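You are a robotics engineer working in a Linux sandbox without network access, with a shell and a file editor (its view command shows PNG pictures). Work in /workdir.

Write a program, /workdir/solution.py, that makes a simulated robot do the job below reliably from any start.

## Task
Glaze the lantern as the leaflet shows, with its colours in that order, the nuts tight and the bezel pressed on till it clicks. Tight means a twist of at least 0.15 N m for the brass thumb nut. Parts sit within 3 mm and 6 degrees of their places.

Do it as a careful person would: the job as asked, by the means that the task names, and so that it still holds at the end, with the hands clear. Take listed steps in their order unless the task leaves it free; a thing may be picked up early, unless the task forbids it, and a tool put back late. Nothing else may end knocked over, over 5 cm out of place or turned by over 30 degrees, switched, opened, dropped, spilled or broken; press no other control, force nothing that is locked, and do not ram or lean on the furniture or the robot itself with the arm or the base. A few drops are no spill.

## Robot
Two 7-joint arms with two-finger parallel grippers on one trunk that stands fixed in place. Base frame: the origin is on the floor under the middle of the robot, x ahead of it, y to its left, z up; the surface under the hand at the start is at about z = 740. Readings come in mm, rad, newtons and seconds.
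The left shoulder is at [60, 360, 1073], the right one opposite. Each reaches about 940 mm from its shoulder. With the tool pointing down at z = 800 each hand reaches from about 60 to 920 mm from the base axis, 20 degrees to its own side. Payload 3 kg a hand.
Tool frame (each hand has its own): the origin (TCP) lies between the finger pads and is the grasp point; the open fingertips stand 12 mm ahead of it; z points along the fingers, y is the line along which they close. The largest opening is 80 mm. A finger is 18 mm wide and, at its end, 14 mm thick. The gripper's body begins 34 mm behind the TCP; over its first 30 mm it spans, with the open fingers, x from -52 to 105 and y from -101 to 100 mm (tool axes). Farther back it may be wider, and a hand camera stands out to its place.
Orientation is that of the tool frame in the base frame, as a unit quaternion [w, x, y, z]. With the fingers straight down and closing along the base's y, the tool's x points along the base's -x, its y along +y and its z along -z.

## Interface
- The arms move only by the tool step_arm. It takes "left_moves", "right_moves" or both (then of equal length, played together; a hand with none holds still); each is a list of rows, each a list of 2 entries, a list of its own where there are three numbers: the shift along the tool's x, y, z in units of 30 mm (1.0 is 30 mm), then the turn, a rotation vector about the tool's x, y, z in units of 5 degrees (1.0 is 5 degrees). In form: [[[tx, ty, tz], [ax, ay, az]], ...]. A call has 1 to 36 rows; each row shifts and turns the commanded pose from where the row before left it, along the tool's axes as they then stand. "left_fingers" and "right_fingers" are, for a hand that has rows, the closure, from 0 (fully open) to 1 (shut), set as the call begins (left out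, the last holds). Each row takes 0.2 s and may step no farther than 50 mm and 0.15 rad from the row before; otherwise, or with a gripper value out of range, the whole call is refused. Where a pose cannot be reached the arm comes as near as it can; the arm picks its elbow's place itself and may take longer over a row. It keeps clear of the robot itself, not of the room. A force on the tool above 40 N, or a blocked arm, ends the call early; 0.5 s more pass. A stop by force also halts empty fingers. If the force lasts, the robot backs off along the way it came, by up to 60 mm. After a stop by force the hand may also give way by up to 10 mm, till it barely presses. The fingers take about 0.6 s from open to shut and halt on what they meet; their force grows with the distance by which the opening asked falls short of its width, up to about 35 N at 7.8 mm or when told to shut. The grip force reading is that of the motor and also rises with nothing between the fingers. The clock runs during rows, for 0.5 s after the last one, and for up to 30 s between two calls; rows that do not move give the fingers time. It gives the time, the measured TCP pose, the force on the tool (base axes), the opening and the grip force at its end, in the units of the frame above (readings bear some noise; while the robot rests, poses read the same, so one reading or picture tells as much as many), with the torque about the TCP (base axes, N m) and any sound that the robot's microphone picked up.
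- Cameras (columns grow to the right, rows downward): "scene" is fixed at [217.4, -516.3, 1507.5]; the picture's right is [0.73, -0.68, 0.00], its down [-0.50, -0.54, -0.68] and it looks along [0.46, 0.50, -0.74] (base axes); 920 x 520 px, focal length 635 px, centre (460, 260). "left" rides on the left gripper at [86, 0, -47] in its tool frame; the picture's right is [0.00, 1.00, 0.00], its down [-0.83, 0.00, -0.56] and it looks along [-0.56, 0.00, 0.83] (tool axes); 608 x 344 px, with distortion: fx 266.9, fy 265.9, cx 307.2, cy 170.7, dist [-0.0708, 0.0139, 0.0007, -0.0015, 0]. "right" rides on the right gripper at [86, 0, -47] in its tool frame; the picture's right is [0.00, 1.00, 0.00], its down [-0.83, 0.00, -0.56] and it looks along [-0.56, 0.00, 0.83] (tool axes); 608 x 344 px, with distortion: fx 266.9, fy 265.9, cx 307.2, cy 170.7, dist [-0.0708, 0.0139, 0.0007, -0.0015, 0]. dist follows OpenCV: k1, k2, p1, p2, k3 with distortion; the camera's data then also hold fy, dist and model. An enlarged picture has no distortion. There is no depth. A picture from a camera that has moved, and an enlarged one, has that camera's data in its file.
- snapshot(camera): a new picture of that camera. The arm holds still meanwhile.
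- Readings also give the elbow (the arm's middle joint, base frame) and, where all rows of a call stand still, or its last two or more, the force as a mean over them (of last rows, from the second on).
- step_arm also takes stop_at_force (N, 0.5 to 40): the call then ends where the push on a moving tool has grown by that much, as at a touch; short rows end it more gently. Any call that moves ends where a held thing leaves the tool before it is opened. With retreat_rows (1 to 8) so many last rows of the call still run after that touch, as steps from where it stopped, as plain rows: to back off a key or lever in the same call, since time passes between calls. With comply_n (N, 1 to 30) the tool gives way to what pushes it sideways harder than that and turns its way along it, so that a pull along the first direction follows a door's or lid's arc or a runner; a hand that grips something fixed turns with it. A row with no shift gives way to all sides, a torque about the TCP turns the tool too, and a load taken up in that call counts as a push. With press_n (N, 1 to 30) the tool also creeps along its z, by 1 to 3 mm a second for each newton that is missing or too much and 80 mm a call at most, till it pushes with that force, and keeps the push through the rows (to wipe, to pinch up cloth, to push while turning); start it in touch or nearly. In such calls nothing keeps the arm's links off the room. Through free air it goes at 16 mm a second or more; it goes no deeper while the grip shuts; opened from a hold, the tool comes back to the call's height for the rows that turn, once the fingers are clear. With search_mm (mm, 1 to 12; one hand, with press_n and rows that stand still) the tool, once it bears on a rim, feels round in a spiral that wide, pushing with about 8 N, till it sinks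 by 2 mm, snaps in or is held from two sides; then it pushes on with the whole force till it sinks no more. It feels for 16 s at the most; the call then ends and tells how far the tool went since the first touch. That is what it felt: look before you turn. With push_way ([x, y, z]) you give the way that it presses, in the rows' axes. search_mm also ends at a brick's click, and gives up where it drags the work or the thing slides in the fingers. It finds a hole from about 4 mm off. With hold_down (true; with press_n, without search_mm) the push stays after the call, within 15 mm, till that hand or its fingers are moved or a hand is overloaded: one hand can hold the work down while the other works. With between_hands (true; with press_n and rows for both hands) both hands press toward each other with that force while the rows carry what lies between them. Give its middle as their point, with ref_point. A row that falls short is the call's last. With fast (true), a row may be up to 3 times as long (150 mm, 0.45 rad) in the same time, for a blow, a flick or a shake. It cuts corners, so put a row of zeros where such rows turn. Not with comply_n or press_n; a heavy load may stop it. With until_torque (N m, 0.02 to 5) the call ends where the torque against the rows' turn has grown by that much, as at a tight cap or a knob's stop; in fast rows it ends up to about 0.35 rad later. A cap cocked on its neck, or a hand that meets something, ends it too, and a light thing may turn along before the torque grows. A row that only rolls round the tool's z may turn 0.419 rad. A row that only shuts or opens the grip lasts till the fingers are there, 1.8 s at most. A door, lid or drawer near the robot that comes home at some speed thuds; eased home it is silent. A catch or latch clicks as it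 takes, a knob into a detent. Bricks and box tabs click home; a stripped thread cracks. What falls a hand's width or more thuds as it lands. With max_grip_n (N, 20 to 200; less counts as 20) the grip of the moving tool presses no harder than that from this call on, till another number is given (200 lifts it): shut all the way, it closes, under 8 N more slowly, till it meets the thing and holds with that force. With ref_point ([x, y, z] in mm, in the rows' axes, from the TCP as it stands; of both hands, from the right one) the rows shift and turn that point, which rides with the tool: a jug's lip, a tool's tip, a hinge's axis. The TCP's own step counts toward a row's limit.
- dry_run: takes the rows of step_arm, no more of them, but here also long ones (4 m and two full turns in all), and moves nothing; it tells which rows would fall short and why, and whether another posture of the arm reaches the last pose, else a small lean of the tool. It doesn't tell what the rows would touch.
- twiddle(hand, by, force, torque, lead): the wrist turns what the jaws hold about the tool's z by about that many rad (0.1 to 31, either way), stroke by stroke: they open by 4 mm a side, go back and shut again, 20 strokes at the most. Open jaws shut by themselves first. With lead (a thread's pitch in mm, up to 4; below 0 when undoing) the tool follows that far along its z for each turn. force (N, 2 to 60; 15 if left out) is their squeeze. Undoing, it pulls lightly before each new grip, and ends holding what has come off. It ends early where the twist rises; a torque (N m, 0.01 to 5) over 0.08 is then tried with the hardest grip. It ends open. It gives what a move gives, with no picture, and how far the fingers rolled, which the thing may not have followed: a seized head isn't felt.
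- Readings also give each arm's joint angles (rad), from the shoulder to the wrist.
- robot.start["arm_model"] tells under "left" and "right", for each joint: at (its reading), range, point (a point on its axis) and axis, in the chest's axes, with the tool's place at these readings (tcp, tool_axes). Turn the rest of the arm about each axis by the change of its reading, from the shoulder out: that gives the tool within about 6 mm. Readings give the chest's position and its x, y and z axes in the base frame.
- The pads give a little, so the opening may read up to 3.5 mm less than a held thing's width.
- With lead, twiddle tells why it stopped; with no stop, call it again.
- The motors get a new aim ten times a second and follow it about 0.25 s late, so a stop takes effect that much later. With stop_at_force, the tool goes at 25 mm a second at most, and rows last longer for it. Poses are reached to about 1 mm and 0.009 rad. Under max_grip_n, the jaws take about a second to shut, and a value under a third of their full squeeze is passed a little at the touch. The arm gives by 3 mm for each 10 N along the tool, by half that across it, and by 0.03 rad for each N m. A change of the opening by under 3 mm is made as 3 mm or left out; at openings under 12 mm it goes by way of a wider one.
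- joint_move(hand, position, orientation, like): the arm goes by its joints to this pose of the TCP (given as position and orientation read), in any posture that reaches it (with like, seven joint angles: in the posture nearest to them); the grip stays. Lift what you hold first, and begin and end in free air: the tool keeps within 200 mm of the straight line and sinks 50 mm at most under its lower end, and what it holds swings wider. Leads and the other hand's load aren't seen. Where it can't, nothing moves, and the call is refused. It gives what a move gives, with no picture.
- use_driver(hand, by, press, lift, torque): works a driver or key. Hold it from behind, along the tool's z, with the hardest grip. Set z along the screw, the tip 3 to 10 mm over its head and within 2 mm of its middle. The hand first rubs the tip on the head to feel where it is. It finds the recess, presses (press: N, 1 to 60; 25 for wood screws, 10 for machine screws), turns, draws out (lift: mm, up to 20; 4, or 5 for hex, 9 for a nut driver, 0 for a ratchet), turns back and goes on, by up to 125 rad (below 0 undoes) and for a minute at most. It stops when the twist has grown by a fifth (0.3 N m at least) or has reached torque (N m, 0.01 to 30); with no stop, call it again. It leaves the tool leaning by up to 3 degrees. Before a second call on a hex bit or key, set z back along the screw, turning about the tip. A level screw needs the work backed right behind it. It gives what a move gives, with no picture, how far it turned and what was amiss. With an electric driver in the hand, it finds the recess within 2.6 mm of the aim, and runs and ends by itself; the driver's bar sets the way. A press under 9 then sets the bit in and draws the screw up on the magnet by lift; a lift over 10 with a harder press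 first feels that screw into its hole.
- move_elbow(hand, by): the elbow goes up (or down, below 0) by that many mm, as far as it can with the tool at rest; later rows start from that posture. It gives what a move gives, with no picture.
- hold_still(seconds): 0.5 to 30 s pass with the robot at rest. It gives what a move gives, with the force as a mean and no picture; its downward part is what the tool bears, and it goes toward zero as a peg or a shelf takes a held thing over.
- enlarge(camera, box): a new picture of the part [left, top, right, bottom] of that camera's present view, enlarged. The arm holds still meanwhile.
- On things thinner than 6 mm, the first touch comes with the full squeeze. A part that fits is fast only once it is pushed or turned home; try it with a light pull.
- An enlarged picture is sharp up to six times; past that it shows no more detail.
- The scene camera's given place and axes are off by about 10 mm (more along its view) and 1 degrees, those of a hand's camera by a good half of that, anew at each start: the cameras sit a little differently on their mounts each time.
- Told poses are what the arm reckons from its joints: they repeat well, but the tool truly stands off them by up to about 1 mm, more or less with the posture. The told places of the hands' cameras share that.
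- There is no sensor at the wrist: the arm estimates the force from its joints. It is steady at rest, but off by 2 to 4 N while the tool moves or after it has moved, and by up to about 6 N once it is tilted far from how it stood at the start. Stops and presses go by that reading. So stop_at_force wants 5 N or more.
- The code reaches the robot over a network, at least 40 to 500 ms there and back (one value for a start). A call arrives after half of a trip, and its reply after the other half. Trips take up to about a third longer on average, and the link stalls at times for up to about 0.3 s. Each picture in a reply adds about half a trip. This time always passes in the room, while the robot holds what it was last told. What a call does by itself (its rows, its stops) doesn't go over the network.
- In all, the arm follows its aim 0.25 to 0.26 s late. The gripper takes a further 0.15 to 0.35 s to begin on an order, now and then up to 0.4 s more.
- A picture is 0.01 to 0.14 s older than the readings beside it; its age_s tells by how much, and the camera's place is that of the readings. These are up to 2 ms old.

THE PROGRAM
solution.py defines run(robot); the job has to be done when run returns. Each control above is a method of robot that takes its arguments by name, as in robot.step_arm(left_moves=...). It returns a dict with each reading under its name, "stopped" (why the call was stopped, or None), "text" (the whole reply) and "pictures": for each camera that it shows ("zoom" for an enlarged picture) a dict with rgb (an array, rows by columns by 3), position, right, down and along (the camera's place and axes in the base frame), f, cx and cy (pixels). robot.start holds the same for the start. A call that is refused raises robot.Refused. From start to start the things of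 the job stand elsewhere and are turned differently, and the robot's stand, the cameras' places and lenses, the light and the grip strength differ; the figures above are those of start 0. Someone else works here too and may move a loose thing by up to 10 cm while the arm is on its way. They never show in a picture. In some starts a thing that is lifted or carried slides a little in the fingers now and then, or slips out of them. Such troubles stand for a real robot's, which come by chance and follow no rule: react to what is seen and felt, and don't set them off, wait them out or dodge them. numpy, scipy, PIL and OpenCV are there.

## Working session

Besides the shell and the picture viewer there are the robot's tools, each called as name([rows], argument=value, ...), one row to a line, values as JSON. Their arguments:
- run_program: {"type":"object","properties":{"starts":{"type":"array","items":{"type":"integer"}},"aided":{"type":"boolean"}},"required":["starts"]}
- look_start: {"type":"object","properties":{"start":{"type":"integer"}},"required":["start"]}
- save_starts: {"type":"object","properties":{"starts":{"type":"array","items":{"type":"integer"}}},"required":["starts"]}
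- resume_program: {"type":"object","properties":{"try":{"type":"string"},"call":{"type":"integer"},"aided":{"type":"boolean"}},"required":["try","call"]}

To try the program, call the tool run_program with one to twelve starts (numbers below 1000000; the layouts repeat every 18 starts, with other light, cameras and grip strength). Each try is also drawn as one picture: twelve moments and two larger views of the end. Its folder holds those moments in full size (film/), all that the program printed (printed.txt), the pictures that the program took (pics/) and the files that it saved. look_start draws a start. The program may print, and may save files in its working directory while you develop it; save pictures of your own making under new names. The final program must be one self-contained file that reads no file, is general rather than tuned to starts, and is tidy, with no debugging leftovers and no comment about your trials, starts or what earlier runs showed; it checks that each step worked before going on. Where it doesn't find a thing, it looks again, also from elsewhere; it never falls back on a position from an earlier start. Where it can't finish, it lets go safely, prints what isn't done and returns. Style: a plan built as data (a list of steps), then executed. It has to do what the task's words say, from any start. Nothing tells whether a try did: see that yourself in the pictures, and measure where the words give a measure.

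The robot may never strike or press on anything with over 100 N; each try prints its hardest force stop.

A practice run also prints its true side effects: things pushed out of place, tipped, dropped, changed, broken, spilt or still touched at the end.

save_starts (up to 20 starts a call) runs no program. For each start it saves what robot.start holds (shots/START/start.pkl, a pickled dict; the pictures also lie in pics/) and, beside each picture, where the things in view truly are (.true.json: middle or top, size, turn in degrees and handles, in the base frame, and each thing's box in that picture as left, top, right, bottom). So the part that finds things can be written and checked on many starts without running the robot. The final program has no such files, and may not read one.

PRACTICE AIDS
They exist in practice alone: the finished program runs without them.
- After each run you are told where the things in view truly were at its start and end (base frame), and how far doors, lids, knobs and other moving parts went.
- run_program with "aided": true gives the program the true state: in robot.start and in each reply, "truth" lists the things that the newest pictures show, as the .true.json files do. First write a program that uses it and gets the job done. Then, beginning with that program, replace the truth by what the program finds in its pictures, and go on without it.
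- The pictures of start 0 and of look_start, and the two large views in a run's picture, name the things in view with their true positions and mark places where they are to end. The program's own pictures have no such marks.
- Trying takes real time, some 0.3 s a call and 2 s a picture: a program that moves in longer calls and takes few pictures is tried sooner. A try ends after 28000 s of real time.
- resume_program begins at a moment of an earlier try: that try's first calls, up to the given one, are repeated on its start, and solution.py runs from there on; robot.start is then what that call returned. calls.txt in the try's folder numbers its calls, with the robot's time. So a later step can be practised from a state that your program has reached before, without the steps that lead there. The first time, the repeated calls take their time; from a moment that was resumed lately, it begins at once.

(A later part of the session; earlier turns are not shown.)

```bash
cd /workdir/dev; cat s3_see.py
```

```text
# ---------------------------------------------------------------- seeing
# A thing is measured by laying the outline of its model on the edges in one or more pictures.

MARK_SPACING, MARK_ERROR = 4, .4
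FAINT, CLEAR = 3, 10
RECOGNISED, SEEN = .62, .22
TILE = 44


@dataclass(eq=False)
class Offset:
    """How far a camera truly is from where it is told to be, in its own axes."""
    pose: np.ndarray = field(default_factory=pose)


def camera_pose(picture):
    axes = np.column_stack([picture[key] for key in ("right", "down", "along", "position")])
    return np.vstack([axes, (0, 0, 0, 1)])


class View:
    """An undistorted picture from a hand. The mount is shared by all its pictures, the slack is this one's own."""

    def __init__(self, picture, mount, fingers):
        self.image = cv2.GaussianBlur(picture["rgb"].astype(np.float32), (0, 0), .8)
        self.size = np.array(self.image.shape[1::-1])
        self.told, self.mount, self.slack = camera_pose(picture), mount, Offset()
        self.focal, self.centre = picture["f"], np.array([picture["cx"], picture["cy"]]) - .5
        self.fingers, self.tinted = fingers, {}

    def camera(self):
        return self.told @ self.mount.pose @ self.slack.pose

    def pixels(self, local):
        return self.centre + self.focal * local[..., :2] / local[..., 2:]

    def rays(self, pixels):
        return np.c_[(pixels - self.centre) / self.focal, np.ones(len(pixels))] @ self.camera()[:3, :3].T

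    def shows(self, pixels, border=4):
        return np.all((pixels > border) & (pixels < self.size - 1 - border), axis=-1)

    def scale(self, point):
        """Pixels per mm at this point."""
        return self.focal / max(carry(inverse(self.camera()), point)[2], 30)

    def shade(self, tint, pixels):
        if tint not in self.tinted:
            self.tinted[tint] = self.image @ np.float32(tint)
        x, y = np.rint(np.clip(pixels, 0, self.size - 1)).astype(int).T
        return self.tinted[tint][y, x].T


@dataclass
class Marks:
    """Points on the edges of a thing: in its axes, in the picture, and the outward direction there."""
    points: np.ndarray
    pixels: np.ndarray
    normals: np.ndarray
    tints: np.ndarray
    weights: np.ndarray
    solids: np.ndarray

    def only(self, chosen):
        return Marks(*(values[chosen] for values in vars(self).values()))

    def __len__(self):
        return len(self.points)


def outline(view, thing, most=None):
    """Marks all round the solids and rims of the thing, as far as they lie within the picture."""
    into_view = inverse(view.camera()) @ thing.pose
    loops = [(corners, thing.kind.tint, index) for index, corners in enumerate(thing.kind.bodies)]
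    parts = [[np.empty((0, *width))] for width in ((3,), (2,), (2,), (3,), (), ())]
    for corners, tint, index in (loops + [(corners, tint, -1) for corners, tint in thing.kind.rims])[:most]:
        local = carry(into_view, corners)
        if local[:, 2].min() < 15:
            continue
        pixels = view.pixels(local)
        first = cv2.convexHull(pixels.astype(np.float32), returnPoints=False)[:, 0]
        second = np.roll(first, -1)
        sides = pixels[second] - pixels[first]
        lengths = np.hypot(*sides.T)
        ends = np.cumsum(lengths)
        along = np.arange(MARK_SPACING / 2, ends[-1], MARK_SPACING)
        side = np.searchsorted(ends, along)
        share = ((ends[side] - along) / lengths[side])[:, None]
        points = share * corners[first[side]] + (1 - share) * corners[second[side]]
        values = (points, view.pixels(carry(into_view, points)), sides[side, ::-1] * (1, -1) / lengths[side, None],
                  np.tile(tint, (len(side), 1)), np.bincount(side)[side] ** -.5, np.full(len(side), index))
        for part, value in zip(parts, values):
            part.append(value)
    marks = Marks(*map(np.concatenate, parts))
    return marks.only(view.shows(marks.pixels))


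def visible(view, thing, scene):
    """The marks that nothing hides and that have something else than the thing itself behind them."""
    marks = outline(view, thing)
    camera, on_rim = view.camera(), marks.solids < 0
    depths = carry(inverse(camera) @ thing.pose, marks.points)[:, 2]
    rays = view.rays(marks.pixels + np.where(on_rim, 0, 2.5)[:, None] * marks.normals)
    nearest, own = np.full(len(marks), np.inf), np.zeros(len(marks), bool)
    for other in {thing, *view.fingers, *(each for each in scene if each.kind is not SURROUNDINGS)}:
        back = inverse(other.pose)
        origin, directions = carry(back, camera[:3, 3]), rays @ back[:3, :3].T
        for index, solid in enumerate(other.kind.solids):
            enter, leave = solid.crossing(origin, directions, 1.5 * (other.kind is FINGER))
            nearer = (enter < nearest) & (leave > 0) & ~((other is thing) & (marks.solids == index))
            nearest, own = np.where(nearer, enter, nearest), np.where(nearer, other is thing, own)
    return marks.only((nearest > depths - 1.5) & (on_rim | ~own))


def best_shift(view, marks, tint, reach):
    """The shift in the picture, up to reach pixels, that lays the marks best on edges; and how well, up to 1."""
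    marks = marks.only(np.linspace(0, len(marks) - 1, min(len(marks), 60)).astype(int))
    step = max(1.5, reach / 12)
    offsets = np.arange(-reach, reach + step / 2, step)
    shifts = np.stack(np.meshgrid(offsets, offsets), -1).reshape(-1, 2)
    inner, outer = (view.shade(tint, marks.pixels + shifts[:, None] + way * step * marks.normals) for way in (-1, 1))
    scores = np.tanh((inner - outer) / (2 * CLEAR)).mean(1)
    best = np.argmax(scores - .03 * np.hypot(*shifts.T) / reach)
    return shifts[best], scores[best]


def edges(view, marks, span, shift=np.zeros(2)):
    """How many pixels outside each mark its edge lies, and how clear that edge is, from 0 to 1."""
    steps = np.arange(-np.ceil(span) - 1, np.ceil(span) + 1.1, .5)
    x, y = np.moveaxis((marks.pixels + shift)[:, None] + steps[:, None] * marks.normals[:, None], -1, 0)
    profile = sum(map_coordinates(view.image[..., i], [y, x], order=1, mode="nearest") * marks.tints[:, i, None]
                  for i in range(3))
    fall = profile[:, :-2] - profile[:, 2:]
    best = (fall * np.exp(-.5 * (steps[1:-1] / span) ** 2))[:, 1:-1].argmax(1) + 1
    before, peak, after = (fall[np.arange(len(marks)), best + i] for i in (-1, 0, 1))
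    found = (peak > FAINT) & (peak >= before) & (peak >= after)
    out = steps[best + 1] + .25 * (after - before) / np.maximum(2 * peak - before - after, 1e-6)
    return found * (out + marks.normals @ shift), found * np.minimum(peak / CLEAR, 1)


def support(views, thing, scene, within=.8):
    """The share of the thing's visible outline that lies on edges."""
    total, count = 0, 0
    for view in views:
        marks, span = visible(view, thing, scene), max(1.5, within * view.scale(thing.pose[:3, 3]))
        out, clear = edges(view, marks, span)
        total, count = total + clear[np.abs(out) <= span].sum(), count + len(marks)
    return total / max(count, 12)


def contrast(view, thing, scene):
    """How well the thing stands out from what lies round it, up to 1."""
    marks, step = visible(view, thing, scene), max(2, 3 * view.scale(thing.pose[:3, 3]))
    marks = marks.only(marks.solids >= 0)
    outer, *inner = (view.shade(thing.kind.tint, marks.pixels + out * step * marks.normals) for out in (1, -.5, -1, -1.5))
    return np.tanh((np.max(inner, 0) - outer) / (2 * CLEAR)).sum() / max(len(marks), 12)


def as_is(item, spread):
    """The belief that the item is where it is now, give or take three lengths and three angles."""
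    return {item: (item.pose, np.maximum(spread, 1e-3))}


def equations(view, thing, scene, items, reach, span):
    """For each mark: how it moves with the items, how far it has to move (mm), and its weight."""
    marks, scale = visible(view, thing, scene), view.scale(thing.pose[:3, 3])
    shift = best_shift(view, marks, thing.kind.tint, reach * scale)[0] if reach and len(marks) else np.zeros(2)
    out, clear = edges(view, marks, max(2.5, span * scale), shift)
    into_view = inverse(view.camera()) @ thing.pose
    local = carry(into_view, marks.points)
    across = np.c_[marks.normals, -(marks.normals * local[:, :2]).sum(1) / local[:, 2]]
    own = across @ into_view[:3, :3]
    slopes = np.zeros((len(marks), len(items), 6))
    for index, item in enumerate(items):
        if item is thing:
            slopes[:, index] = np.c_[own, np.radians(np.cross(marks.points, own))]
        elif item in (view.mount, view.slack):
            slopes[:, index] = -np.c_[across, np.radians(np.cross(local, across))]
    return slopes.reshape(len(marks), 6 * len(items)), out * local[:, 2] / view.focal, clear * marks.weights


def fit(sightings, beliefs, scene, reach=0, spans=(4, 3, 2, 1.2, 1)):
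    """Moves the items of the beliefs till each (view, thing) agrees. Outlines may at first be off by reach mm."""
    items = list(beliefs)
    firmness = np.concatenate([beliefs[item][1] for item in items]) ** -2.0
    for span in spans:
        slopes, misses, weights = map(np.concatenate, zip(*(equations(view, thing, scene, items, reach, span)
                                                            for view, thing in sightings)))
        strays = [inverse(beliefs[item][0]) @ item.pose for item in items]
        stray = np.concatenate([np.r_[off[:3, 3], turn_of(off)] for off in strays])
        left, reach = np.zeros(len(misses)), 0
        for _ in range(10):
            trust = weights / MARK_ERROR ** 2 / (1 + (3 * left / span) ** 2) ** 2
            step = np.linalg.solve(slopes.T @ (slopes * trust[:, None]) + np.diag(firmness),
                                   slopes.T @ (trust * misses) - firmness * stray)
            left = misses - slopes @ step
        for item, move in zip(items, step.reshape(-1, 6)):
            item.pose = item.pose @ pose(move[:3], move[3:])


def standing(thing, shift=10, turn=10, rise=.5):
    """The belief that the thing stands upright about where it is now."""
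    return as_is(thing, (shift, shift, rise, 0, 0, turn if thing.kind.symmetry else 0))


def guesses(view, kind, level, places):
    """Upright things of the kind that the view may show near the places, the likeliest first."""
    found, eye = [], view.camera()[:3, 3]
    patch = np.array(list(itertools.product(np.linspace(-1, 1, 25), repeat=2)))
    for x, y in places:
        middle = np.array([x, y, level + kind.rests + kind.bodies[0][:, 2].mean()])
        pixel, reach = view.pixels(carry(inverse(view.camera()), middle)), .6 * TILE * view.scale(middle)
        shades = view.shade(kind.tint, pixel + patch * (reach + np.ptp(kind.bodies[0][:, 0]) / 2 * view.scale(middle)))
        if not view.shows(pixel, -20) or np.ptp(shades) < 2 * CLEAR:
            continue
        tries = []
        for yaw in {0: [0], 120: range(0, 60, 6), 180: range(0, 180, 12)}[kind.symmetry]:
            thing = Thing(kind, pose((x, y, level + kind.rests), (0, 0, yaw)))
            marks = outline(view, thing, 1)
            if len(marks) < 10:
                break
            shift, score = best_shift(view, marks, kind.tint, reach)
            ray = view.rays(pixel + shift[None])[0]
            thing.pose = shifted(thing.pose, eye + ray * (middle[2] - eye[2]) / ray[2] - middle)
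            tries.append((score, thing))
        found += sorted(tries, key=lambda entry: -entry[0])[:1]
    return [thing for score, thing in sorted(found, key=lambda entry: -entry[0]) if score > .25]


def tiles(low, high):
    return list(itertools.product(*(np.arange(low[i], high[i], TILE) for i in (0, 1))))


def turn_to_match(views, thing, detail, scene):
    """Of the two ways in which a hexagon with three studs or holes can stand, takes the one that the views show."""
    others = [other for other in scene if other is not thing]
    thing.pose = max((thing.pose @ spin(turn) for turn in (0, 60)),
                     key=lambda way: support(views, Thing(detail, way), others, 1))
    thing.pose = thing.pose @ spin(wrap(heading(thing.pose), 120) - heading(thing.pose))


def apart(a, b):
    """Whether two things can both stand where they are."""
    ends = [np.sort(np.abs(np.vstack(thing.kind.bodies)).max(0)[:2]) for thing in (a, b)]
    return np.hypot(*(a.pose - b.pose)[:2, 3]) > .8 * sum(max(narrow, .6 * wide) for narrow, wide in ends)


def recognise(views, leads, count, scene):
    """Up to so many things that two views agree on and that the scene does not hold yet. Leads are lists of guesses."""
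    known = [thing for thing in scene if thing.kind in PARTS or thing.kind is FRAME]
    rated = []
    for lead in leads:
        fresh = []
        for thing in lead:
            if len(fresh) < count + 3 and all(apart(thing, other) for other in known + fresh):
                fresh.append(thing)
        for thing in fresh:
            fit([(view, thing) for view in views], standing(thing), scene, spans=(5, 4, 3, 2))
            shown, share = sorted(contrast(view, thing, scene) for view in views)[-2], support(views, thing, scene)
            if shown > RECOGNISED and share > SEEN:
                rated.append((shown + share, thing))
    found = []
    for _, thing in sorted(rated, key=lambda entry: -entry[0]):
        if len(found) < count and all(apart(thing, other) for other in known + found):
            found.append(thing)
    return found
```

```bash
cd /workdir/dev; cat s4_arm.py s5_grasp.py
```

```text
# ---------------------------------------------------------------- the arms

FINGERTIP = 12.3
EASY_STRETCH, FULL_STRETCH = 692, 713
SWIVEL = .55
ROW_SHIFT, ROW_TURN, ROWS_A_CALL = 45, 8, 36


def skin(xs, ys, zs, step=5):
    """Points on the faces of a box."""
    axes = [np.linspace(low, high, int(np.ceil(abs(high - low) / step)) + 1) for low, high in (xs, ys, zs)]
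    points = block(*axes)
    return points[np.any([np.isin(points[:, i], ends) for i, ends in enumerate((xs, ys, zs))], axis=0)]


def hand_body():
    body = skin((-19, 19), (-101, 101), (-110, -34))
    body[:, 0] *= 1 + (-34 - body[:, 2]) / 110
    return np.vstack([body[body[:, 2] > -110], skin((-52, -30), (-16, 16), (-81, -45)),
                      skin((76, 112), (-12, 12), (-83, -49)), lathe((44, -110), (44, -140), (50, -170), corners=48)])


def finger_skin():
    points = skin((-9, 9), (0, 14.5), (-34, FINGERTIP), 4)
    points[:, 1] *= np.interp(points[:, 2], (-22, -5), (1.7, 1))
    return points


HAND_BODY, FINGER_SKIN = hand_body(), finger_skin()


def hand_points(gap):
    one = FINGER_SKIN + (0, gap / 2, 0)
    return np.vstack([HAND_BODY, one, one * (1, -1, 1)])


def arc(start, centre, now, last, row):
    """Poses on the clockwise arc from the start round an upright axis, from the pose now to the last angle."""
    axis, first = pose((*centre, 0)), wrap(heading(start) - heading(now))
    angles = np.linspace(first, last, int(abs(last - first) / row) + 2)[1:]
    return [axis @ spin(-angle) @ inverse(axis) @ start for angle in angles]


def pivot(*tools):
    """Where an upright axis stands that lies midway between the fingers at both tool poses."""
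    return np.linalg.solve([tool[:2, 1] for tool in tools], [tool[:2, 1] @ tool[:2, 3] for tool in tools])


class Arm:
    def __init__(self, robot, side):
        self.robot, self.side = robot, side
        self.outward = 1 if side == "left" else -1
        self.shoulder = np.add(robot.start["arm_model"][side]["point"][0], robot.start["chest position"])
        self.read(robot.start)
        self.aim = self.pose
        self.lens = robot.start["pictures"][side]
        self.eye, self.mount = inverse(self.pose) @ camera_pose(self.lens), Offset()

    def read(self, reply):
        w, x, y, z = reply[self.side + "_orientation"]
        self.pose = pose(reply[self.side + "_position"], Rotation.from_quat([x, y, z, w]).as_rotvec(degrees=True))
        self.gap = reply[self.side + "_finger_gap"]
        self.torque = np.array(reply[self.side + "_wrist_torque"])
        self.reply = reply

    def fingers(self):
        return [Thing(FINGER, self.pose @ spin(side) @ pose((0, self.gap / 2, 0))) for side in (0, 180)]

    def look(self, points=None, margin=12):
        """A picture of all that the camera sees, or a closer one of the points."""
        size = np.array(self.lens["rgb"].shape[1::-1])
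        low, high = np.zeros(2), size
        if points is not None:
            local = carry(inverse(self.pose @ self.eye @ self.mount.pose), points)
            flat = np.clip(local[:, :2] / np.maximum(local[:, 2:], 15), -1.3, 1.3)
            flat *= 1 + self.lens["dist"][0] * (flat ** 2).sum(1, keepdims=True)
            pixels = flat * self.lens["f"] + (self.lens["cx"], self.lens["cy"])
            half = size / 2 * np.clip(max((np.ptp(pixels, axis=0) + 2 * margin) / size), 1 / 5, 1)
            middle = np.clip((pixels.min(0) + pixels.max(0)) / 2, half, size - half)
            low, high = middle - half, middle + half
        reply = self.robot.enlarge(camera=self.side, box=np.rint([*low, *high]).astype(int).tolist())
        return View(reply["pictures"]["zoom"], self.mount, self.fingers())

    def viewpoint(self, target, yaw, tilt, away):
        """The tool pose at which the camera looks at the target from so far away."""
        tool = attitude(yaw, tilt)
        return shifted(tool, target - carry(tool @ self.eye, (0, 0, away)))

    def bearing(self, place):
        x, y, _ = place - self.shoulder
        return np.degrees(np.arctan2(y, x))

    def stretch(self, tool):
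        """How far the wrist is from the shoulder at this tool pose."""
        x, y, z = (tool[:3, 3] - self.shoulder) @ tool[:3, :3]
        return np.hypot(np.hypot(x, y) - 88, z - 207)

    def easy_yaw(self, tool):
        return self.bearing(tool[:3, 3]) - 45 * self.outward

    def twist(self, tool):
        """How far the last joint is from the middle of its range at this tool pose."""
        return wrap(heading(tool) - self.easy_yaw(tool))

    def strain(self, tool):
        """What a pose costs the arm; infinite where it is out of reach."""
        stretch, twist = self.stretch(tool), abs(self.twist(tool))
        if stretch > FULL_STRETCH or twist > 150:
            return np.inf
        return .5 * max(0, stretch - EASY_STRETCH) + .015 * twist + .1 * max(0, twist - 120)

    def within_reach(self, tool, stretch=FULL_STRETCH):
        while self.stretch(tool) > stretch:
            tool = shifted(tool, polar(-3, self.bearing(tool[:3, 3])))
        return tool

    def line(self, start, end, step=ROW_SHIFT):
        """Poses along a straight line, with the wrist turning the way round that its last joint allows."""
        yaw0, yaw1 = (self.easy_yaw(tool) + self.twist(tool) for tool in (start, end))
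        first = spin(-yaw0) @ pose(turn=turn_of(start))
        lean = turn_of(inverse(first) @ spin(-yaw1) @ end)
        rows = np.ceil(max(1e-6, distance(start, end) / step, (np.linalg.norm(lean) + abs(yaw1 - yaw0)) / ROW_TURN))
        return [pose((1 - t) * start[:3, 3] + t * end[:3, 3], (0, 0, (1 - t) * yaw0 + t * yaw1))
                @ first @ pose(turn=t * lean) for t in np.arange(1, rows + 1) / rows]

    def route(self, start, end, height):
        """Up to the given height, across and down again."""
        over_start, over_end = (raised(tool, max(0, height - tool[2, 3])) for tool in (start, end))
        across = [self.within_reach(tool) for tool in self.line(over_start, over_end, ROW_SHIFT - 8)]
        way = [start]
        for tool in [over_start] + across + [end]:
            if not np.allclose(tool, way[-1]):
                way += self.line(way[-1], tool)
        return way[1:]

    def follow(self, way, gap=None, **guards):
        """Runs along the poses and tells whether the hand got to the last one."""
        if gap is not None:
            guards[self.side + "_fingers"] = float(np.clip(1 - gap / 80, 0, 1))
        for first in range(0, len(way), ROWS_A_CALL):
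            part = way[first:first + ROWS_A_CALL]
            steps = [inverse(a) @ b for a, b in zip([self.aim] + part, part)]
            rows = [[(step[:3, 3] / 30).tolist(), (turn_of(step) / 5).tolist()] for step in steps]
            self.read(self.robot.step_arm(**{self.side + "_moves": rows}, **guards))
            ended = not self.reply["stopped"] and distance(self.pose, part[-1]) < 6
            self.aim = part[-1] if ended else self.pose
            if not ended:
                return False
        return True

    def move(self, tool, step=ROW_SHIFT):
        """Moves the hand through free air."""
        if self.follow(self.line(self.aim, tool, step)):
            self.settle()

    def feel(self, tool, step, force):
        """Moves the hand till it touches something; tells whether the way was free."""
        return self.follow(self.line(self.aim, tool, step), stop_at_force=force)

    def settle(self):
        """Rows count from the last aim, which a stop leaves unknown; in free air the reading tells where it is."""
        off = inverse(self.aim) @ self.pose
        share = np.clip(distance(self.aim, self.pose) / 1.5, .3, 1)
        self.aim = self.aim @ pose(share * off[:3, 3], share * turn_of(off))

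    def lift_elbow(self):
        """Left to itself the elbow sinks, till a joint comes to its end."""
        if abs(self.reply[self.side + "_joint angles"][2]) > SWIVEL:
            self.read(self.robot.move_elbow(hand=self.side, by=150))

    def grip(self, gap):
        self.follow([self.aim], gap)

    def holds_fast(self):
        """Tries what the fingers hold with a light pull."""
        before = self.pose
        self.follow(self.line(self.aim, raised(before, 4), 3))
        return (self.pose - before)[2, 3] < 2


# ---------------------------------------------------------------- choosing a grasp

ROOM = 1.8
TILTS = range(-45, 50, 5)
STROKE_STEP, LONGEST_STROKE = 5, 150


class Obstacles:
    def __init__(self, things):
        self.solids = [Solid(carry(thing.pose, corners)) for thing in things for corners in thing.kind.bodies]
        self.low = np.array([solid.corners.min(0) for solid in self.solids]) - ROOM
        self.high = np.array([solid.corners.max(0) for solid in self.solids]) + ROOM
        self.low[:, 2] = -np.inf

    def lift(self, points):
        """How far the points must rise to be clear of everything, and to stay so on their way up."""
        need = 0.0
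        for i in np.flatnonzero(np.all((self.low < points.max(0)) & (self.high > points.min(0)), axis=1)):
            near = points[points[:, 2] < self.high[i, 2] - need]
            near = near[np.all((near > self.low[i]) & (near < self.high[i]), axis=1)]
            enter, leave = self.solids[i].crossing(near, np.array([0, 0, 1]), ROOM)
            need = leave[enter < np.inf].max(initial=need)
        return need


def grasp_pose(hold, yaw, tilt, shift):
    """The tool in the axes of the thing. A tilted hand holds with the lower corner of its pads."""
    on_pad = (float(np.clip(tilt / 6, -5, 5)), 0, FINGERTIP)
    return attitude(yaw, tilt, polar(shift, yaw, hold.tip)) @ inverse(pose(on_pad))


@dataclass
class Stance:
    """One of the equal turns of a thing, with what it costs the hand to hold it so."""
    cost: float = np.inf
    turn: float = 0
    lift: float = 0
    stroke: float = 0


@dataclass
class Transfer:
    """How one thing gets from where it stands to its seat."""
    cost: float
    arm: Arm
    thing: Thing
    hold: Hold
    grasp: np.ndarray
    picking: Stance
    placing: Stance

    def pick_pose(self):
        return self.thing.pose @ spin(self.picking.turn) @ self.grasp


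def best_stance(arm, grasp, place, symmetry, rise, hand, obstacles, allowed):
    """The cheapest way to hold a thing at the place, if the hand may stay higher by the allowed lift."""
    best = Stance()
    tools = {turn: place @ spin(turn) @ grasp for turn in range(0, 360, symmetry or 15)}
    strains = {turn: max(arm.strain(tool), arm.strain(raised(tool, rise))) for turn, tool in tools.items()}
    for turn in sorted(tools, key=strains.get):
        if strains[turn] >= best.cost:
            break
        lift = obstacles.lift(carry(tools[turn], hand))
        if lift <= allowed and strains[turn] + 2 * lift < best.cost:
            best = Stance(strains[turn] + 2 * lift, turn, lift)
    return best


def best_stroke(arm, grasp, place, hand, obstacles):
    """The stance from which the hand can turn the thing at the place farthest clockwise."""
    best, strains = Stance(), []
    for turn in range(-180, 360, STROKE_STEP):
        tool = place @ spin(turn) @ grasp
        strain = max(arm.strain(tool), arm.strain(raised(tool, 20)))
        free = strain < np.inf and obstacles.lift(carry(tool, hand)) == 0
        strains = strains + [strain] if free else []
        for count in range(7, min(len(strains), LONGEST_STROKE // STROKE_STEP + 1) + 1):
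            stroke = STROKE_STEP * (count - 1)
            cost = max(strains[-count:]) + 2000 / stroke
            if cost < best.cost:
                best = Stance(cost, turn, 0, stroke)
    return best


def best_transfer(arms, things, seat, entry, scene):
    """The easiest way to bring one of the things to the seat, or None."""
    kind, best = things[0].kind, None
    around = {thing: Obstacles([other for other in scene if other is not thing]) for thing in things}
    lantern = Obstacles([other for other in scene if other not in things])
    ways = [(.25 * abs(tilt) + .2 * abs(shift), hold, yaw, tilt, shift)
            for hold in kind.holds for yaw in hold.yaws for tilt in TILTS for shift in hold.shifts]
    for (cost, hold, *way), arm in itertools.product(sorted(ways, key=lambda way: way[0]), arms):
        if best and cost >= best.cost:
            break
        wide, narrow = hand_points(hold.width + 2 * hold.play), hand_points(hold.width + hold.release)
        low_grasp = grasp_pose(hold, *way)

        def placing_with(grasp):
            if kind is NUT:
                return best_stroke(arm, grasp, raised(seat, NUT_PERCH), narrow, lantern)
            return best_stance(arm, grasp, seat, kind.symmetry, entry + 20, narrow, lantern, hold.drop)

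        if kind is not NUT and placing_with(raised(low_grasp, hold.highest - hold.tip)).cost == np.inf:
            continue
        placings = {}
        for thing in things:
            picking = best_stance(arm, low_grasp, thing.pose, kind.symmetry, 100, wide, around[thing],
                                  hold.highest - hold.tip)
            if picking.cost == np.inf:
                continue
            grasp = raised(low_grasp, picking.lift)
            if picking.lift not in placings:
                placings[picking.lift] = placing_with(grasp)
            placing = placings[picking.lift]
            if cost + picking.cost + placing.cost < (best.cost if best else np.inf):
                best = Transfer(cost + picking.cost + placing.cost, arm, thing, hold, grasp, picking, placing)
    return best
```

```bash
cd /workdir/dev; cat s6_job.py
```

```text
# ---------------------------------------------------------------- the job

BOARD_GUESS = 760
FARTHEST_STUD, LONGEST_PULL = 862, 42
TOUCH, SNAP_FORCE, TIGHT, MOST_TURNS = 9, 32, .28, 10
MOUNT_SPREAD, SLACK_SPREAD = (5, 5, 5, .7, .7, .7), (.5, .5, .5, .1, .1, .1)
NUDGES = ((0, 0), (0, 0), (0, 1.3), (0, -1.3), (1.1, 0), (-1.1, 0), (0, 2.6), (0, -2.6))


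class Lost(Trouble):
    """A thing is not where it was thought to be."""


class Job:
    def __init__(self, robot):
        self.arms = self.left, self.right = Arm(robot, "left"), Arm(robot, "right")
        self.scene, self.frame, self.board, self.level = [], None, None, BOARD_GUESS
        self.held = self.taken_from = None
        self.failures = Trouble, robot.Refused

    def all_of(self, kind, fitted=False):
        return [thing for thing in self.scene if thing.kind is kind and thing.fitted == fitted]

    def other(self, arm):
        return self.left if arm is self.right else self.right

    # Getting about

    def travel(self, arm, tool, gap=None, load=None):
        """Moves the hand, and the load that it holds, over everything to the pose."""
        if distance(arm.aim, tool) < 2.5 and np.linalg.norm(turn_of(inverse(tool) @ arm.aim)) < 1:
            return
        points = np.vstack([hand_points(80)] + ([carry(self.held, np.vstack(load.kind.bodies))] if load else []))
        depth = max(-(points @ end[2, :3]).min() for end in (arm.aim, tool))
        top = max((thing.corners()[:, 2].max() for thing in self.scene if thing is not load and thing.kind is not SURROUNDINGS),
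                  default=self.level + 200)
        for _ in range(2):
            arrived = arm.follow(arm.route(arm.aim, tool, top + depth + 15) + [tool], gap)
            arm.lift_elbow()
            arm.settle()
            if arrived:
                return
            if load and arm.gap < load.kind.holds[0].width / 3:
                raise Lost(f"the {load.kind.name} slipped out")
        raise Trouble(f"the {arm.side} arm did not get through")

    def park(self, arm):
        self.travel(arm, attitude(0, 0, (600, 560 * arm.outward, self.level + 270)))

    def look_from(self, arm, target, yaw, tilt, away, points=None):
        """Takes the hand to where it sees the target, as nearly as it can, and takes a picture."""
        tool = arm.viewpoint(target, yaw, tilt, away)
        tool = raised(tool, Obstacles(self.scene).lift(carry(raised(tool, -25), hand_points(80))))
        self.travel(arm, arm.within_reach(tool, EASY_STRETCH), 0)
        return arm.look(points)

    # Finding things

    def find_frame(self):
        for arm, x, y in ((self.right, 600, -100), (self.left, 600, 150), (self.right, 500, -350)):
            self.park(self.other(arm))
            self.travel(arm, attitude(0, 0, (x, y, self.level + 360)), 0)
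            view = arm.look()
            for frame in guesses(view, FRAME, self.level, tiles((400, -600), (1000, 600)))[:3]:
                fit([(view, frame)], standing(frame), [])
                if support([view], frame, []) > SEEN:
                    frame.fitted = True
                    return frame
        raise Trouble("the lantern's frame was not found")

    def calibrate(self):
        """Looks at the frame from all sides and at the fingers, to learn where it and the two cameras truly are."""
        middle, views, pads = carry(self.frame.pose, (0, 0, 70)), [], []
        for arm in (self.right, self.left):
            self.park(self.other(arm))
            for turn, tilt, away, aside in ((-50, 0, 260, 60), (20, 15, 300, -110), (95, -5, 260, 70), (165, -15, 250, -40)):
                yaw = arm.bearing(middle) - arm.outward * turn
                views.append(self.look_from(arm, middle + polar(aside, yaw + 90), yaw, tilt, away, self.frame.corners()))
                if tilt > 0:
                    thing = Thing(SHUT_PADS, arm.pose)
                    pads.append((arm.look(carry(arm.pose, SHUT_PADS.rims[0][0]), 35), thing))
                    pads[-1][0].fingers = []
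        beliefs = standing(self.frame, 20, 5, 15) | as_is(self.left.mount, MOUNT_SPREAD) | as_is(self.right.mount, MOUNT_SPREAD)
        for view in views:
            beliefs |= as_is(view.slack, SLACK_SPREAD)
        sightings = [(view, self.frame) for view in views]
        fit(sightings, beliefs, [], 22, (5, 5, 4, 3))
        fit(sightings + pads, beliefs, [], 4, (3, 2, 1.2, 1))
        turn_to_match(views, self.frame, STUD_SET, self.scene)
        self.level = self.frame.pose[2, 3]

    def missing(self):
        counts = {kind: count - sum(thing.kind is kind for thing in self.scene) for kind, count in PARTS.items()}
        return {kind: count for kind, count in counts.items() if count}

    def search(self, sites, reach):
        """Looks at the sites, from more sides if need be, till all missing things are found."""
        views = []
        for turns in ((-40, 10, 60), (-15, 100)):
            searched = []
            for site in sites:
                arm = min(self.arms, key=lambda each: np.linalg.norm(site - each.shoulder))
                self.park(self.other(arm))
                views += [self.look_from(arm, site, arm.bearing(site) - arm.outward * turn, 0, 340) for turn in turns]
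                places = [place for place in tiles(site - reach, site + reach) if place[0] < self.board.pose[0, 3] + 150]
                searched += [(view, places) for view in views[-2:]]
            for kind, count in self.missing().items():
                leads = [guesses(view, kind, self.level, places) for view, places in searched]
                for thing in recognise(views, leads, count, self.scene):
                    if kind is ROOF:
                        turn_to_match(views, thing, HOLE_SET, self.scene)
                    self.scene.append(thing)
            if not self.missing():
                return

    def search_board(self):
        self.search([self.board.pose[:3, 3] + (-50, y, 20) for y in (200, -200)], 220)

    def survey(self):
        self.frame = self.find_frame()
        self.board = Thing(SURROUNDINGS, pose(self.frame.pose[:3, 3]))
        self.scene += [self.frame, self.board]
        self.calibrate()
        self.board.pose = pose(self.frame.pose[:3, 3], (0, 0, wrap(heading(self.frame.pose), 60)))
        self.search_board()
        self.scene += [Thing(HOLDER, thing.pose) for thing in self.scene if thing.kind.symmetry == 180]

    def draw_near(self):
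        """Where a stud is too far off for a hand to turn its nut, slides the frame a little by the opposite post."""
        def reach(angle):
            stud = carry(self.frame.pose, polar(POST_RING, angle))
            return min(((np.hypot(*(stud - arm.shoulder)[:2]), arm) for arm in self.arms), key=lambda entry: entry[0])

        angle = max(STUDS, key=lambda each: reach(each)[0])
        away, arm = reach(angle)
        if away < FARTHEST_STUD:
            return
        post = self.frame.pose @ spin(angle + 180) @ pose((POST_RING - 2, 0, POST_TOP - 28))
        tool = min((post @ attitude(yaw) for yaw in (90, -90)), key=arm.strain)
        pull = post[:3, 0] * LONGEST_PULL
        self.park(self.other(arm))
        self.travel(arm, raised(tool, 65), 40)
        if arm.feel(tool, 6, TOUCH + 3):
            arm.grip(0)
            arm.follow(arm.line(arm.aim, shifted(arm.aim, pull), 3))
            self.frame.pose = shifted(self.frame.pose, (arm.pose - tool)[:3, 3] * (1, 1, 0))
            arm.grip(40)
        arm.move(raised(arm.aim, 65), 15)
        self.calibrate()

    def find_again(self, arm, thing):
        arm.grip(arm.gap + 12)
        self.scene.remove(thing)
        self.search([np.array([*thing.pose[:2, 3], self.level + 20])], 160)
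        if self.missing():
            self.search_board()

    def inspect(self, arm, thing, base, belief):
        """Measures the thing and what it is fitted on with both cameras; tells how well the thing shows."""
        watcher, before = self.other(arm), base.pose
        points = np.vstack([thing.corners(), base.corners()])
        side = self.look_from(watcher, carry(self.frame.pose, (0, 0, 130)), -60 * watcher.outward, 34, 400, points)
        side.fingers += [*arm.fingers(), Thing(HAND, arm.pose)]
        views = [arm.look(points), side]
        beliefs = standing(base, 1.5, .5, .7) | as_is(side.slack, 2 * np.array(SLACK_SPREAD))
        fit([(view, base) for view in views], beliefs, self.scene, 0, (4, 3, 2))
        tries = []
        for reach in (0, 12):
            thing.pose = belief[thing][0]
            fit([(view, thing) for view in views], belief, self.scene, reach, (4, 3, 2))
            tries.append((support(views, thing, self.scene, 1.2), thing.pose))
        thing.pose = max(tries, key=lambda entry: entry[0])[1]
        fit([(view, each) for view in views for each in (thing, base)], beliefs | belief, self.scene, 0, (2, 1.2, 1))
        for each in self.scene:
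            if each.fitted and each not in (thing, base):
                each.pose = base.pose @ inverse(before) @ each.pose
        return support(views, thing, self.scene)

    # Fitting one thing

    def seat(self, step):
        return self.all_of(step.on, True)[0].pose @ step.seat

    def choose(self, step, later):
        """The best transfer for the step. Of the last two things of a kind, the other must reach its seat too."""
        def best(for_step, things, without=None):
            scene = [thing for thing in self.scene if thing is not without]
            return best_transfer(self.arms, things, self.seat(for_step), for_step.entry, scene)

        things = self.all_of(step.kind)
        if not things:
            raise Trouble(f"no {step.kind.name} was found")
        if len(things) == 2:
            last = next(each for each in later if each.kind is step.kind)
            pairs = [(best(step, [one]), best(last, [other], one)) for one, other in (things, things[::-1])]
            transfer = min(pairs, key=lambda pair: sum(each.cost if each else 1000 for each in pair))[0]
        else:
            transfer = best(step, things)
        if not transfer:
            raise Trouble(f"the {step.kind.name} cannot be brought to its seat")
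        return transfer

    def check_grip(self, transfer):
        width = transfer.hold.width
        if not max(.8, width - 4) < transfer.arm.gap < width + 2:
            self.held = None
            raise Lost(f"the {transfer.thing.kind.name} is not in the fingers")

    def pick(self, transfer):
        arm, thing, hold = transfer.arm, transfer.thing, transfer.hold
        if (thing.pose - self.frame.pose)[1, 3] * arm.outward < 60 or distance(self.other(arm).aim, self.frame.pose) < 330:
            self.park(self.other(arm))
        self.travel(arm, raised(transfer.pick_pose(), 70), hold.width + 2 * hold.play)
        expected, view = thing.pose, arm.look(thing.corners(), 30)
        fit([(view, thing)], standing(thing, 2, 2), self.scene, 5)
        if support([view], thing, self.scene) < SEEN or distance(expected, thing.pose) > 5:
            raise Lost(f"the {thing.kind.name} is not where it was")
        arm.move(raised(transfer.pick_pose(), 22))
        if not arm.feel(transfer.pick_pose(), 5, TOUCH + 3):
            raise Lost(f"something is in the way to the {thing.kind.name}")
        arm.grip(0)
        self.check_grip(transfer)
        self.taken_from = thing.pose @ spin(transfer.picking.turn)
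        self.held = inverse(arm.pose) @ self.taken_from
        self.held[1, 3] = 0
        arm.move(raised(arm.aim, 20), 7)
        self.check_grip(transfer)

    def insert(self, transfer, step):
        """Holds the thing over its seat, measures both, and lowers it. Where it catches, it is lifted and tried anew."""
        arm, thing = transfer.arm, transfer.thing
        base, hand = self.all_of(step.on, True)[0], hand_points(transfer.hold.width + transfer.hold.release)
        obstacles = Obstacles([each for each in self.scene if each is not thing])

        def seated(nudge=(0, 0)):
            return self.seat(step) @ pose((*nudge, 0)) @ spin(transfer.placing.turn) @ inverse(self.held)

        clear = max(step.entry, transfer.placing.lift)
        self.travel(arm, raised(seated(), clear + 14), load=thing)
        for nudge in NUDGES:
            for _ in range(3):
                self.check_grip(transfer)
                thing.pose = arm.pose @ self.held
                before = seated()
                self.inspect(arm, thing, base, as_is(thing, (2.5, 2.5, 5, transfer.hold.sway, transfer.hold.sway, 1.5)))
                self.held = inverse(arm.pose) @ thing.pose
                if np.hypot(*(before - seated())[:2, 3]) < 2.5:
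                    break
                arm.move(raised(seated(), clear + 14))
            tool = seated(nudge)
            rest = max(step.perch, obstacles.lift(carry(raised(tool, step.perch), hand)) + step.perch)
            end = rest if rest > step.perch else rest - 2
            arm.move(raised(tool, clear + 4))
            mouth = raised(tool, max(clear - 6, end))
            arm.follow(arm.line(arm.aim, mouth, 2) + arm.line(mouth, raised(tool, end), 5), stop_at_force=TOUCH)
            self.check_grip(transfer)
            if arm.pose[2, 3] - tool[2, 3] < rest + 2.5 and (not step.fasten or step.fasten(self, transfer, step)):
                return
            arm.move(raised(arm.aim, tool[2, 3] + clear + 14 - arm.aim[2, 3]), 8)
            arm.move(raised(seated(), clear + 14))
        raise Trouble(f"the {thing.kind.name} does not go in")

    def release(self, transfer):
        arm = transfer.arm
        arm.grip(transfer.hold.width + transfer.hold.release)
        self.held = None
        over = raised(arm.aim, 24)
        arm.follow(arm.line(arm.aim, over, 8) + arm.line(over, arm.within_reach(raised(over, 50))))

    def confirm(self, transfer, step):
        """Looks whether the thing sits in its place."""
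        arm, thing, base = transfer.arm, transfer.thing, self.all_of(step.on, True)[0]
        for turn in (-40, 40, None):
            thing.pose = self.seat(step) @ spin(transfer.placing.turn)
            shown = self.inspect(arm, thing, base, standing(thing, .7, .5, 4))
            if shown > SEEN and distance(thing.pose, self.seat(step)) < 2.5:
                thing.fitted = True
                return
            if turn:
                site = thing.middle()
                self.look_from(arm, site, arm.bearing(site) + turn, 0, 220)
        raise Trouble(f"the {thing.kind.name} is not seen in its place")

    def put_back(self, transfer):
        arm = transfer.arm
        tool = self.taken_from @ inverse(self.held)
        self.park(self.other(arm))
        self.travel(arm, raised(tool, 25), load=transfer.thing)
        arm.feel(raised(tool, -1), 3, TOUCH)
        transfer.thing.pose = self.taken_from
        self.release(transfer)

    def do(self, step, later):
        for _ in range(5):
            transfer = self.choose(step, later)
            try:
                self.pick(transfer)
                self.insert(transfer, step)
                self.release(transfer)
                self.confirm(transfer, step)
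                return
            except Lost:
                self.held = None
                self.find_again(transfer.arm, transfer.thing)
            except self.failures:
                if self.held is not None:
                    self.put_back(transfer)
                elif transfer.arm.gap < transfer.hold.width + 2:
                    self.release(transfer)
                raise
        raise Trouble(f"the {step.kind.name} could not be held")

    # Fastening

    def screw_down(self, transfer, step):
        """Turns the nut clockwise, stroke by stroke, till it keeps stopping the hand; tells whether it took the thread."""
        arm, stroke, seat = transfer.arm, transfer.placing.stroke, self.seat(step)
        gripped, stud = arm.pose, carry(arm.pose, self.held[:3, 3] * (1, 0, 1))[:2]
        if not arm.follow(arc(raised(gripped, -1.5), stud, arm.aim, stroke, 6)):
            return False
        stud, stops = pivot(gripped, arm.pose), 0
        if not arm.holds_fast():
            return False
        self.held = None
        for _ in range(MOST_TURNS * 360 // stroke):
            start = pose((*stud, seat[2, 3] + NUT_PERCH), (0, 0, heading(seat) + transfer.placing.turn)) @ transfer.grasp
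            arm.grip(transfer.hold.width + transfer.hold.release)
            arm.follow(arc(start, stud, arm.aim, 0, 22), fast=True)
            arm.settle()
            arm.grip(0)
            self.check_grip(transfer)
            gripped = arm.pose
            if arm.follow(arc(start, stud, arm.aim, stroke, 3 if stops else ROW_TURN), until_torque=TIGHT):
                stud, stops = pivot(gripped, arm.pose), 0
            elif not stops or wrap(heading(gripped) - heading(arm.pose)) < 25:
                stops += 1
            if stops == 3:
                return True
        raise Trouble("the nut does not get tight")

    def press_home(self, transfer, step):
        """Presses the bezel down; tells whether it clicked."""
        arm = transfer.arm
        for _ in range(3):
            arm.feel(raised(arm.aim, -14), 1, SNAP_FORCE)
            if "snap" in arm.reply["text"] or "click" in arm.reply["text"]:
                return True
        return False


@dataclass
class Step:
    """Fit a thing of this kind. Entry and perch tell how far over its seat it meets the lantern and comes to rest."""
    kind: Kind
    on: Kind
    seat: np.ndarray
    entry: float
    perch: float = 0
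    fasten: object = None


def in_face(angle, height):
    return pose(polar(FACE_RING, angle, height), (0, 0, angle))


PLAN = [
    Step(CANDLE, FRAME, pose((0, 0, FLOOR)), CUP_RIM - FLOOR),
    Step(CHIMNEY, FRAME, pose((0, 0, FLOOR)), 91),
    *(Step(pane, FRAME, in_face(angle, FLOOR), POST_TOP - FLOOR)
      for pane, angle in zip((ORANGE_PANE, GREEN_PANE, BLUE_PANE) * 2, (180, 240, 300, 0, 60, 120))),
    *(Step(FRIEZE, FRAME, in_face(angle, PANE_TOP), POST_TOP - PANE_TOP) for angle in (0, 60, 300, 120, 240, 180)),
    Step(ROOF, FRAME, pose((0, 0, POST_TOP)), STUD_TIP - POST_TOP),
    *(Step(NUT, FRAME, pose(polar(POST_RING, angle, ROOF_TOP)), STUD_TIP - ROOF_TOP, NUT_PERCH, Job.screw_down)
      for angle in STUDS),
    Step(ROUNDEL, ROOF, pose((0, 0, 35.3)), 3),
    Step(BEZEL, ROOF, pose((0, 0, 22.3)), 17.5, 3.2, Job.press_home),
]


def run(robot):
    job, to_do = Job(robot), list(PLAN)
    try:
        job.survey()
        job.draw_near()
        while to_do:
            job.do(to_do[0], to_do[1:])
            to_do.pop(0)
    except job.failures as trouble:
        print(f"Stopped: {trouble}. Not fitted: {', '.join(step.kind.name for step in to_do)}.")
    for arm in job.arms:
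        job.park(arm)
    if not to_do:
        print("The lantern is glazed.")
```

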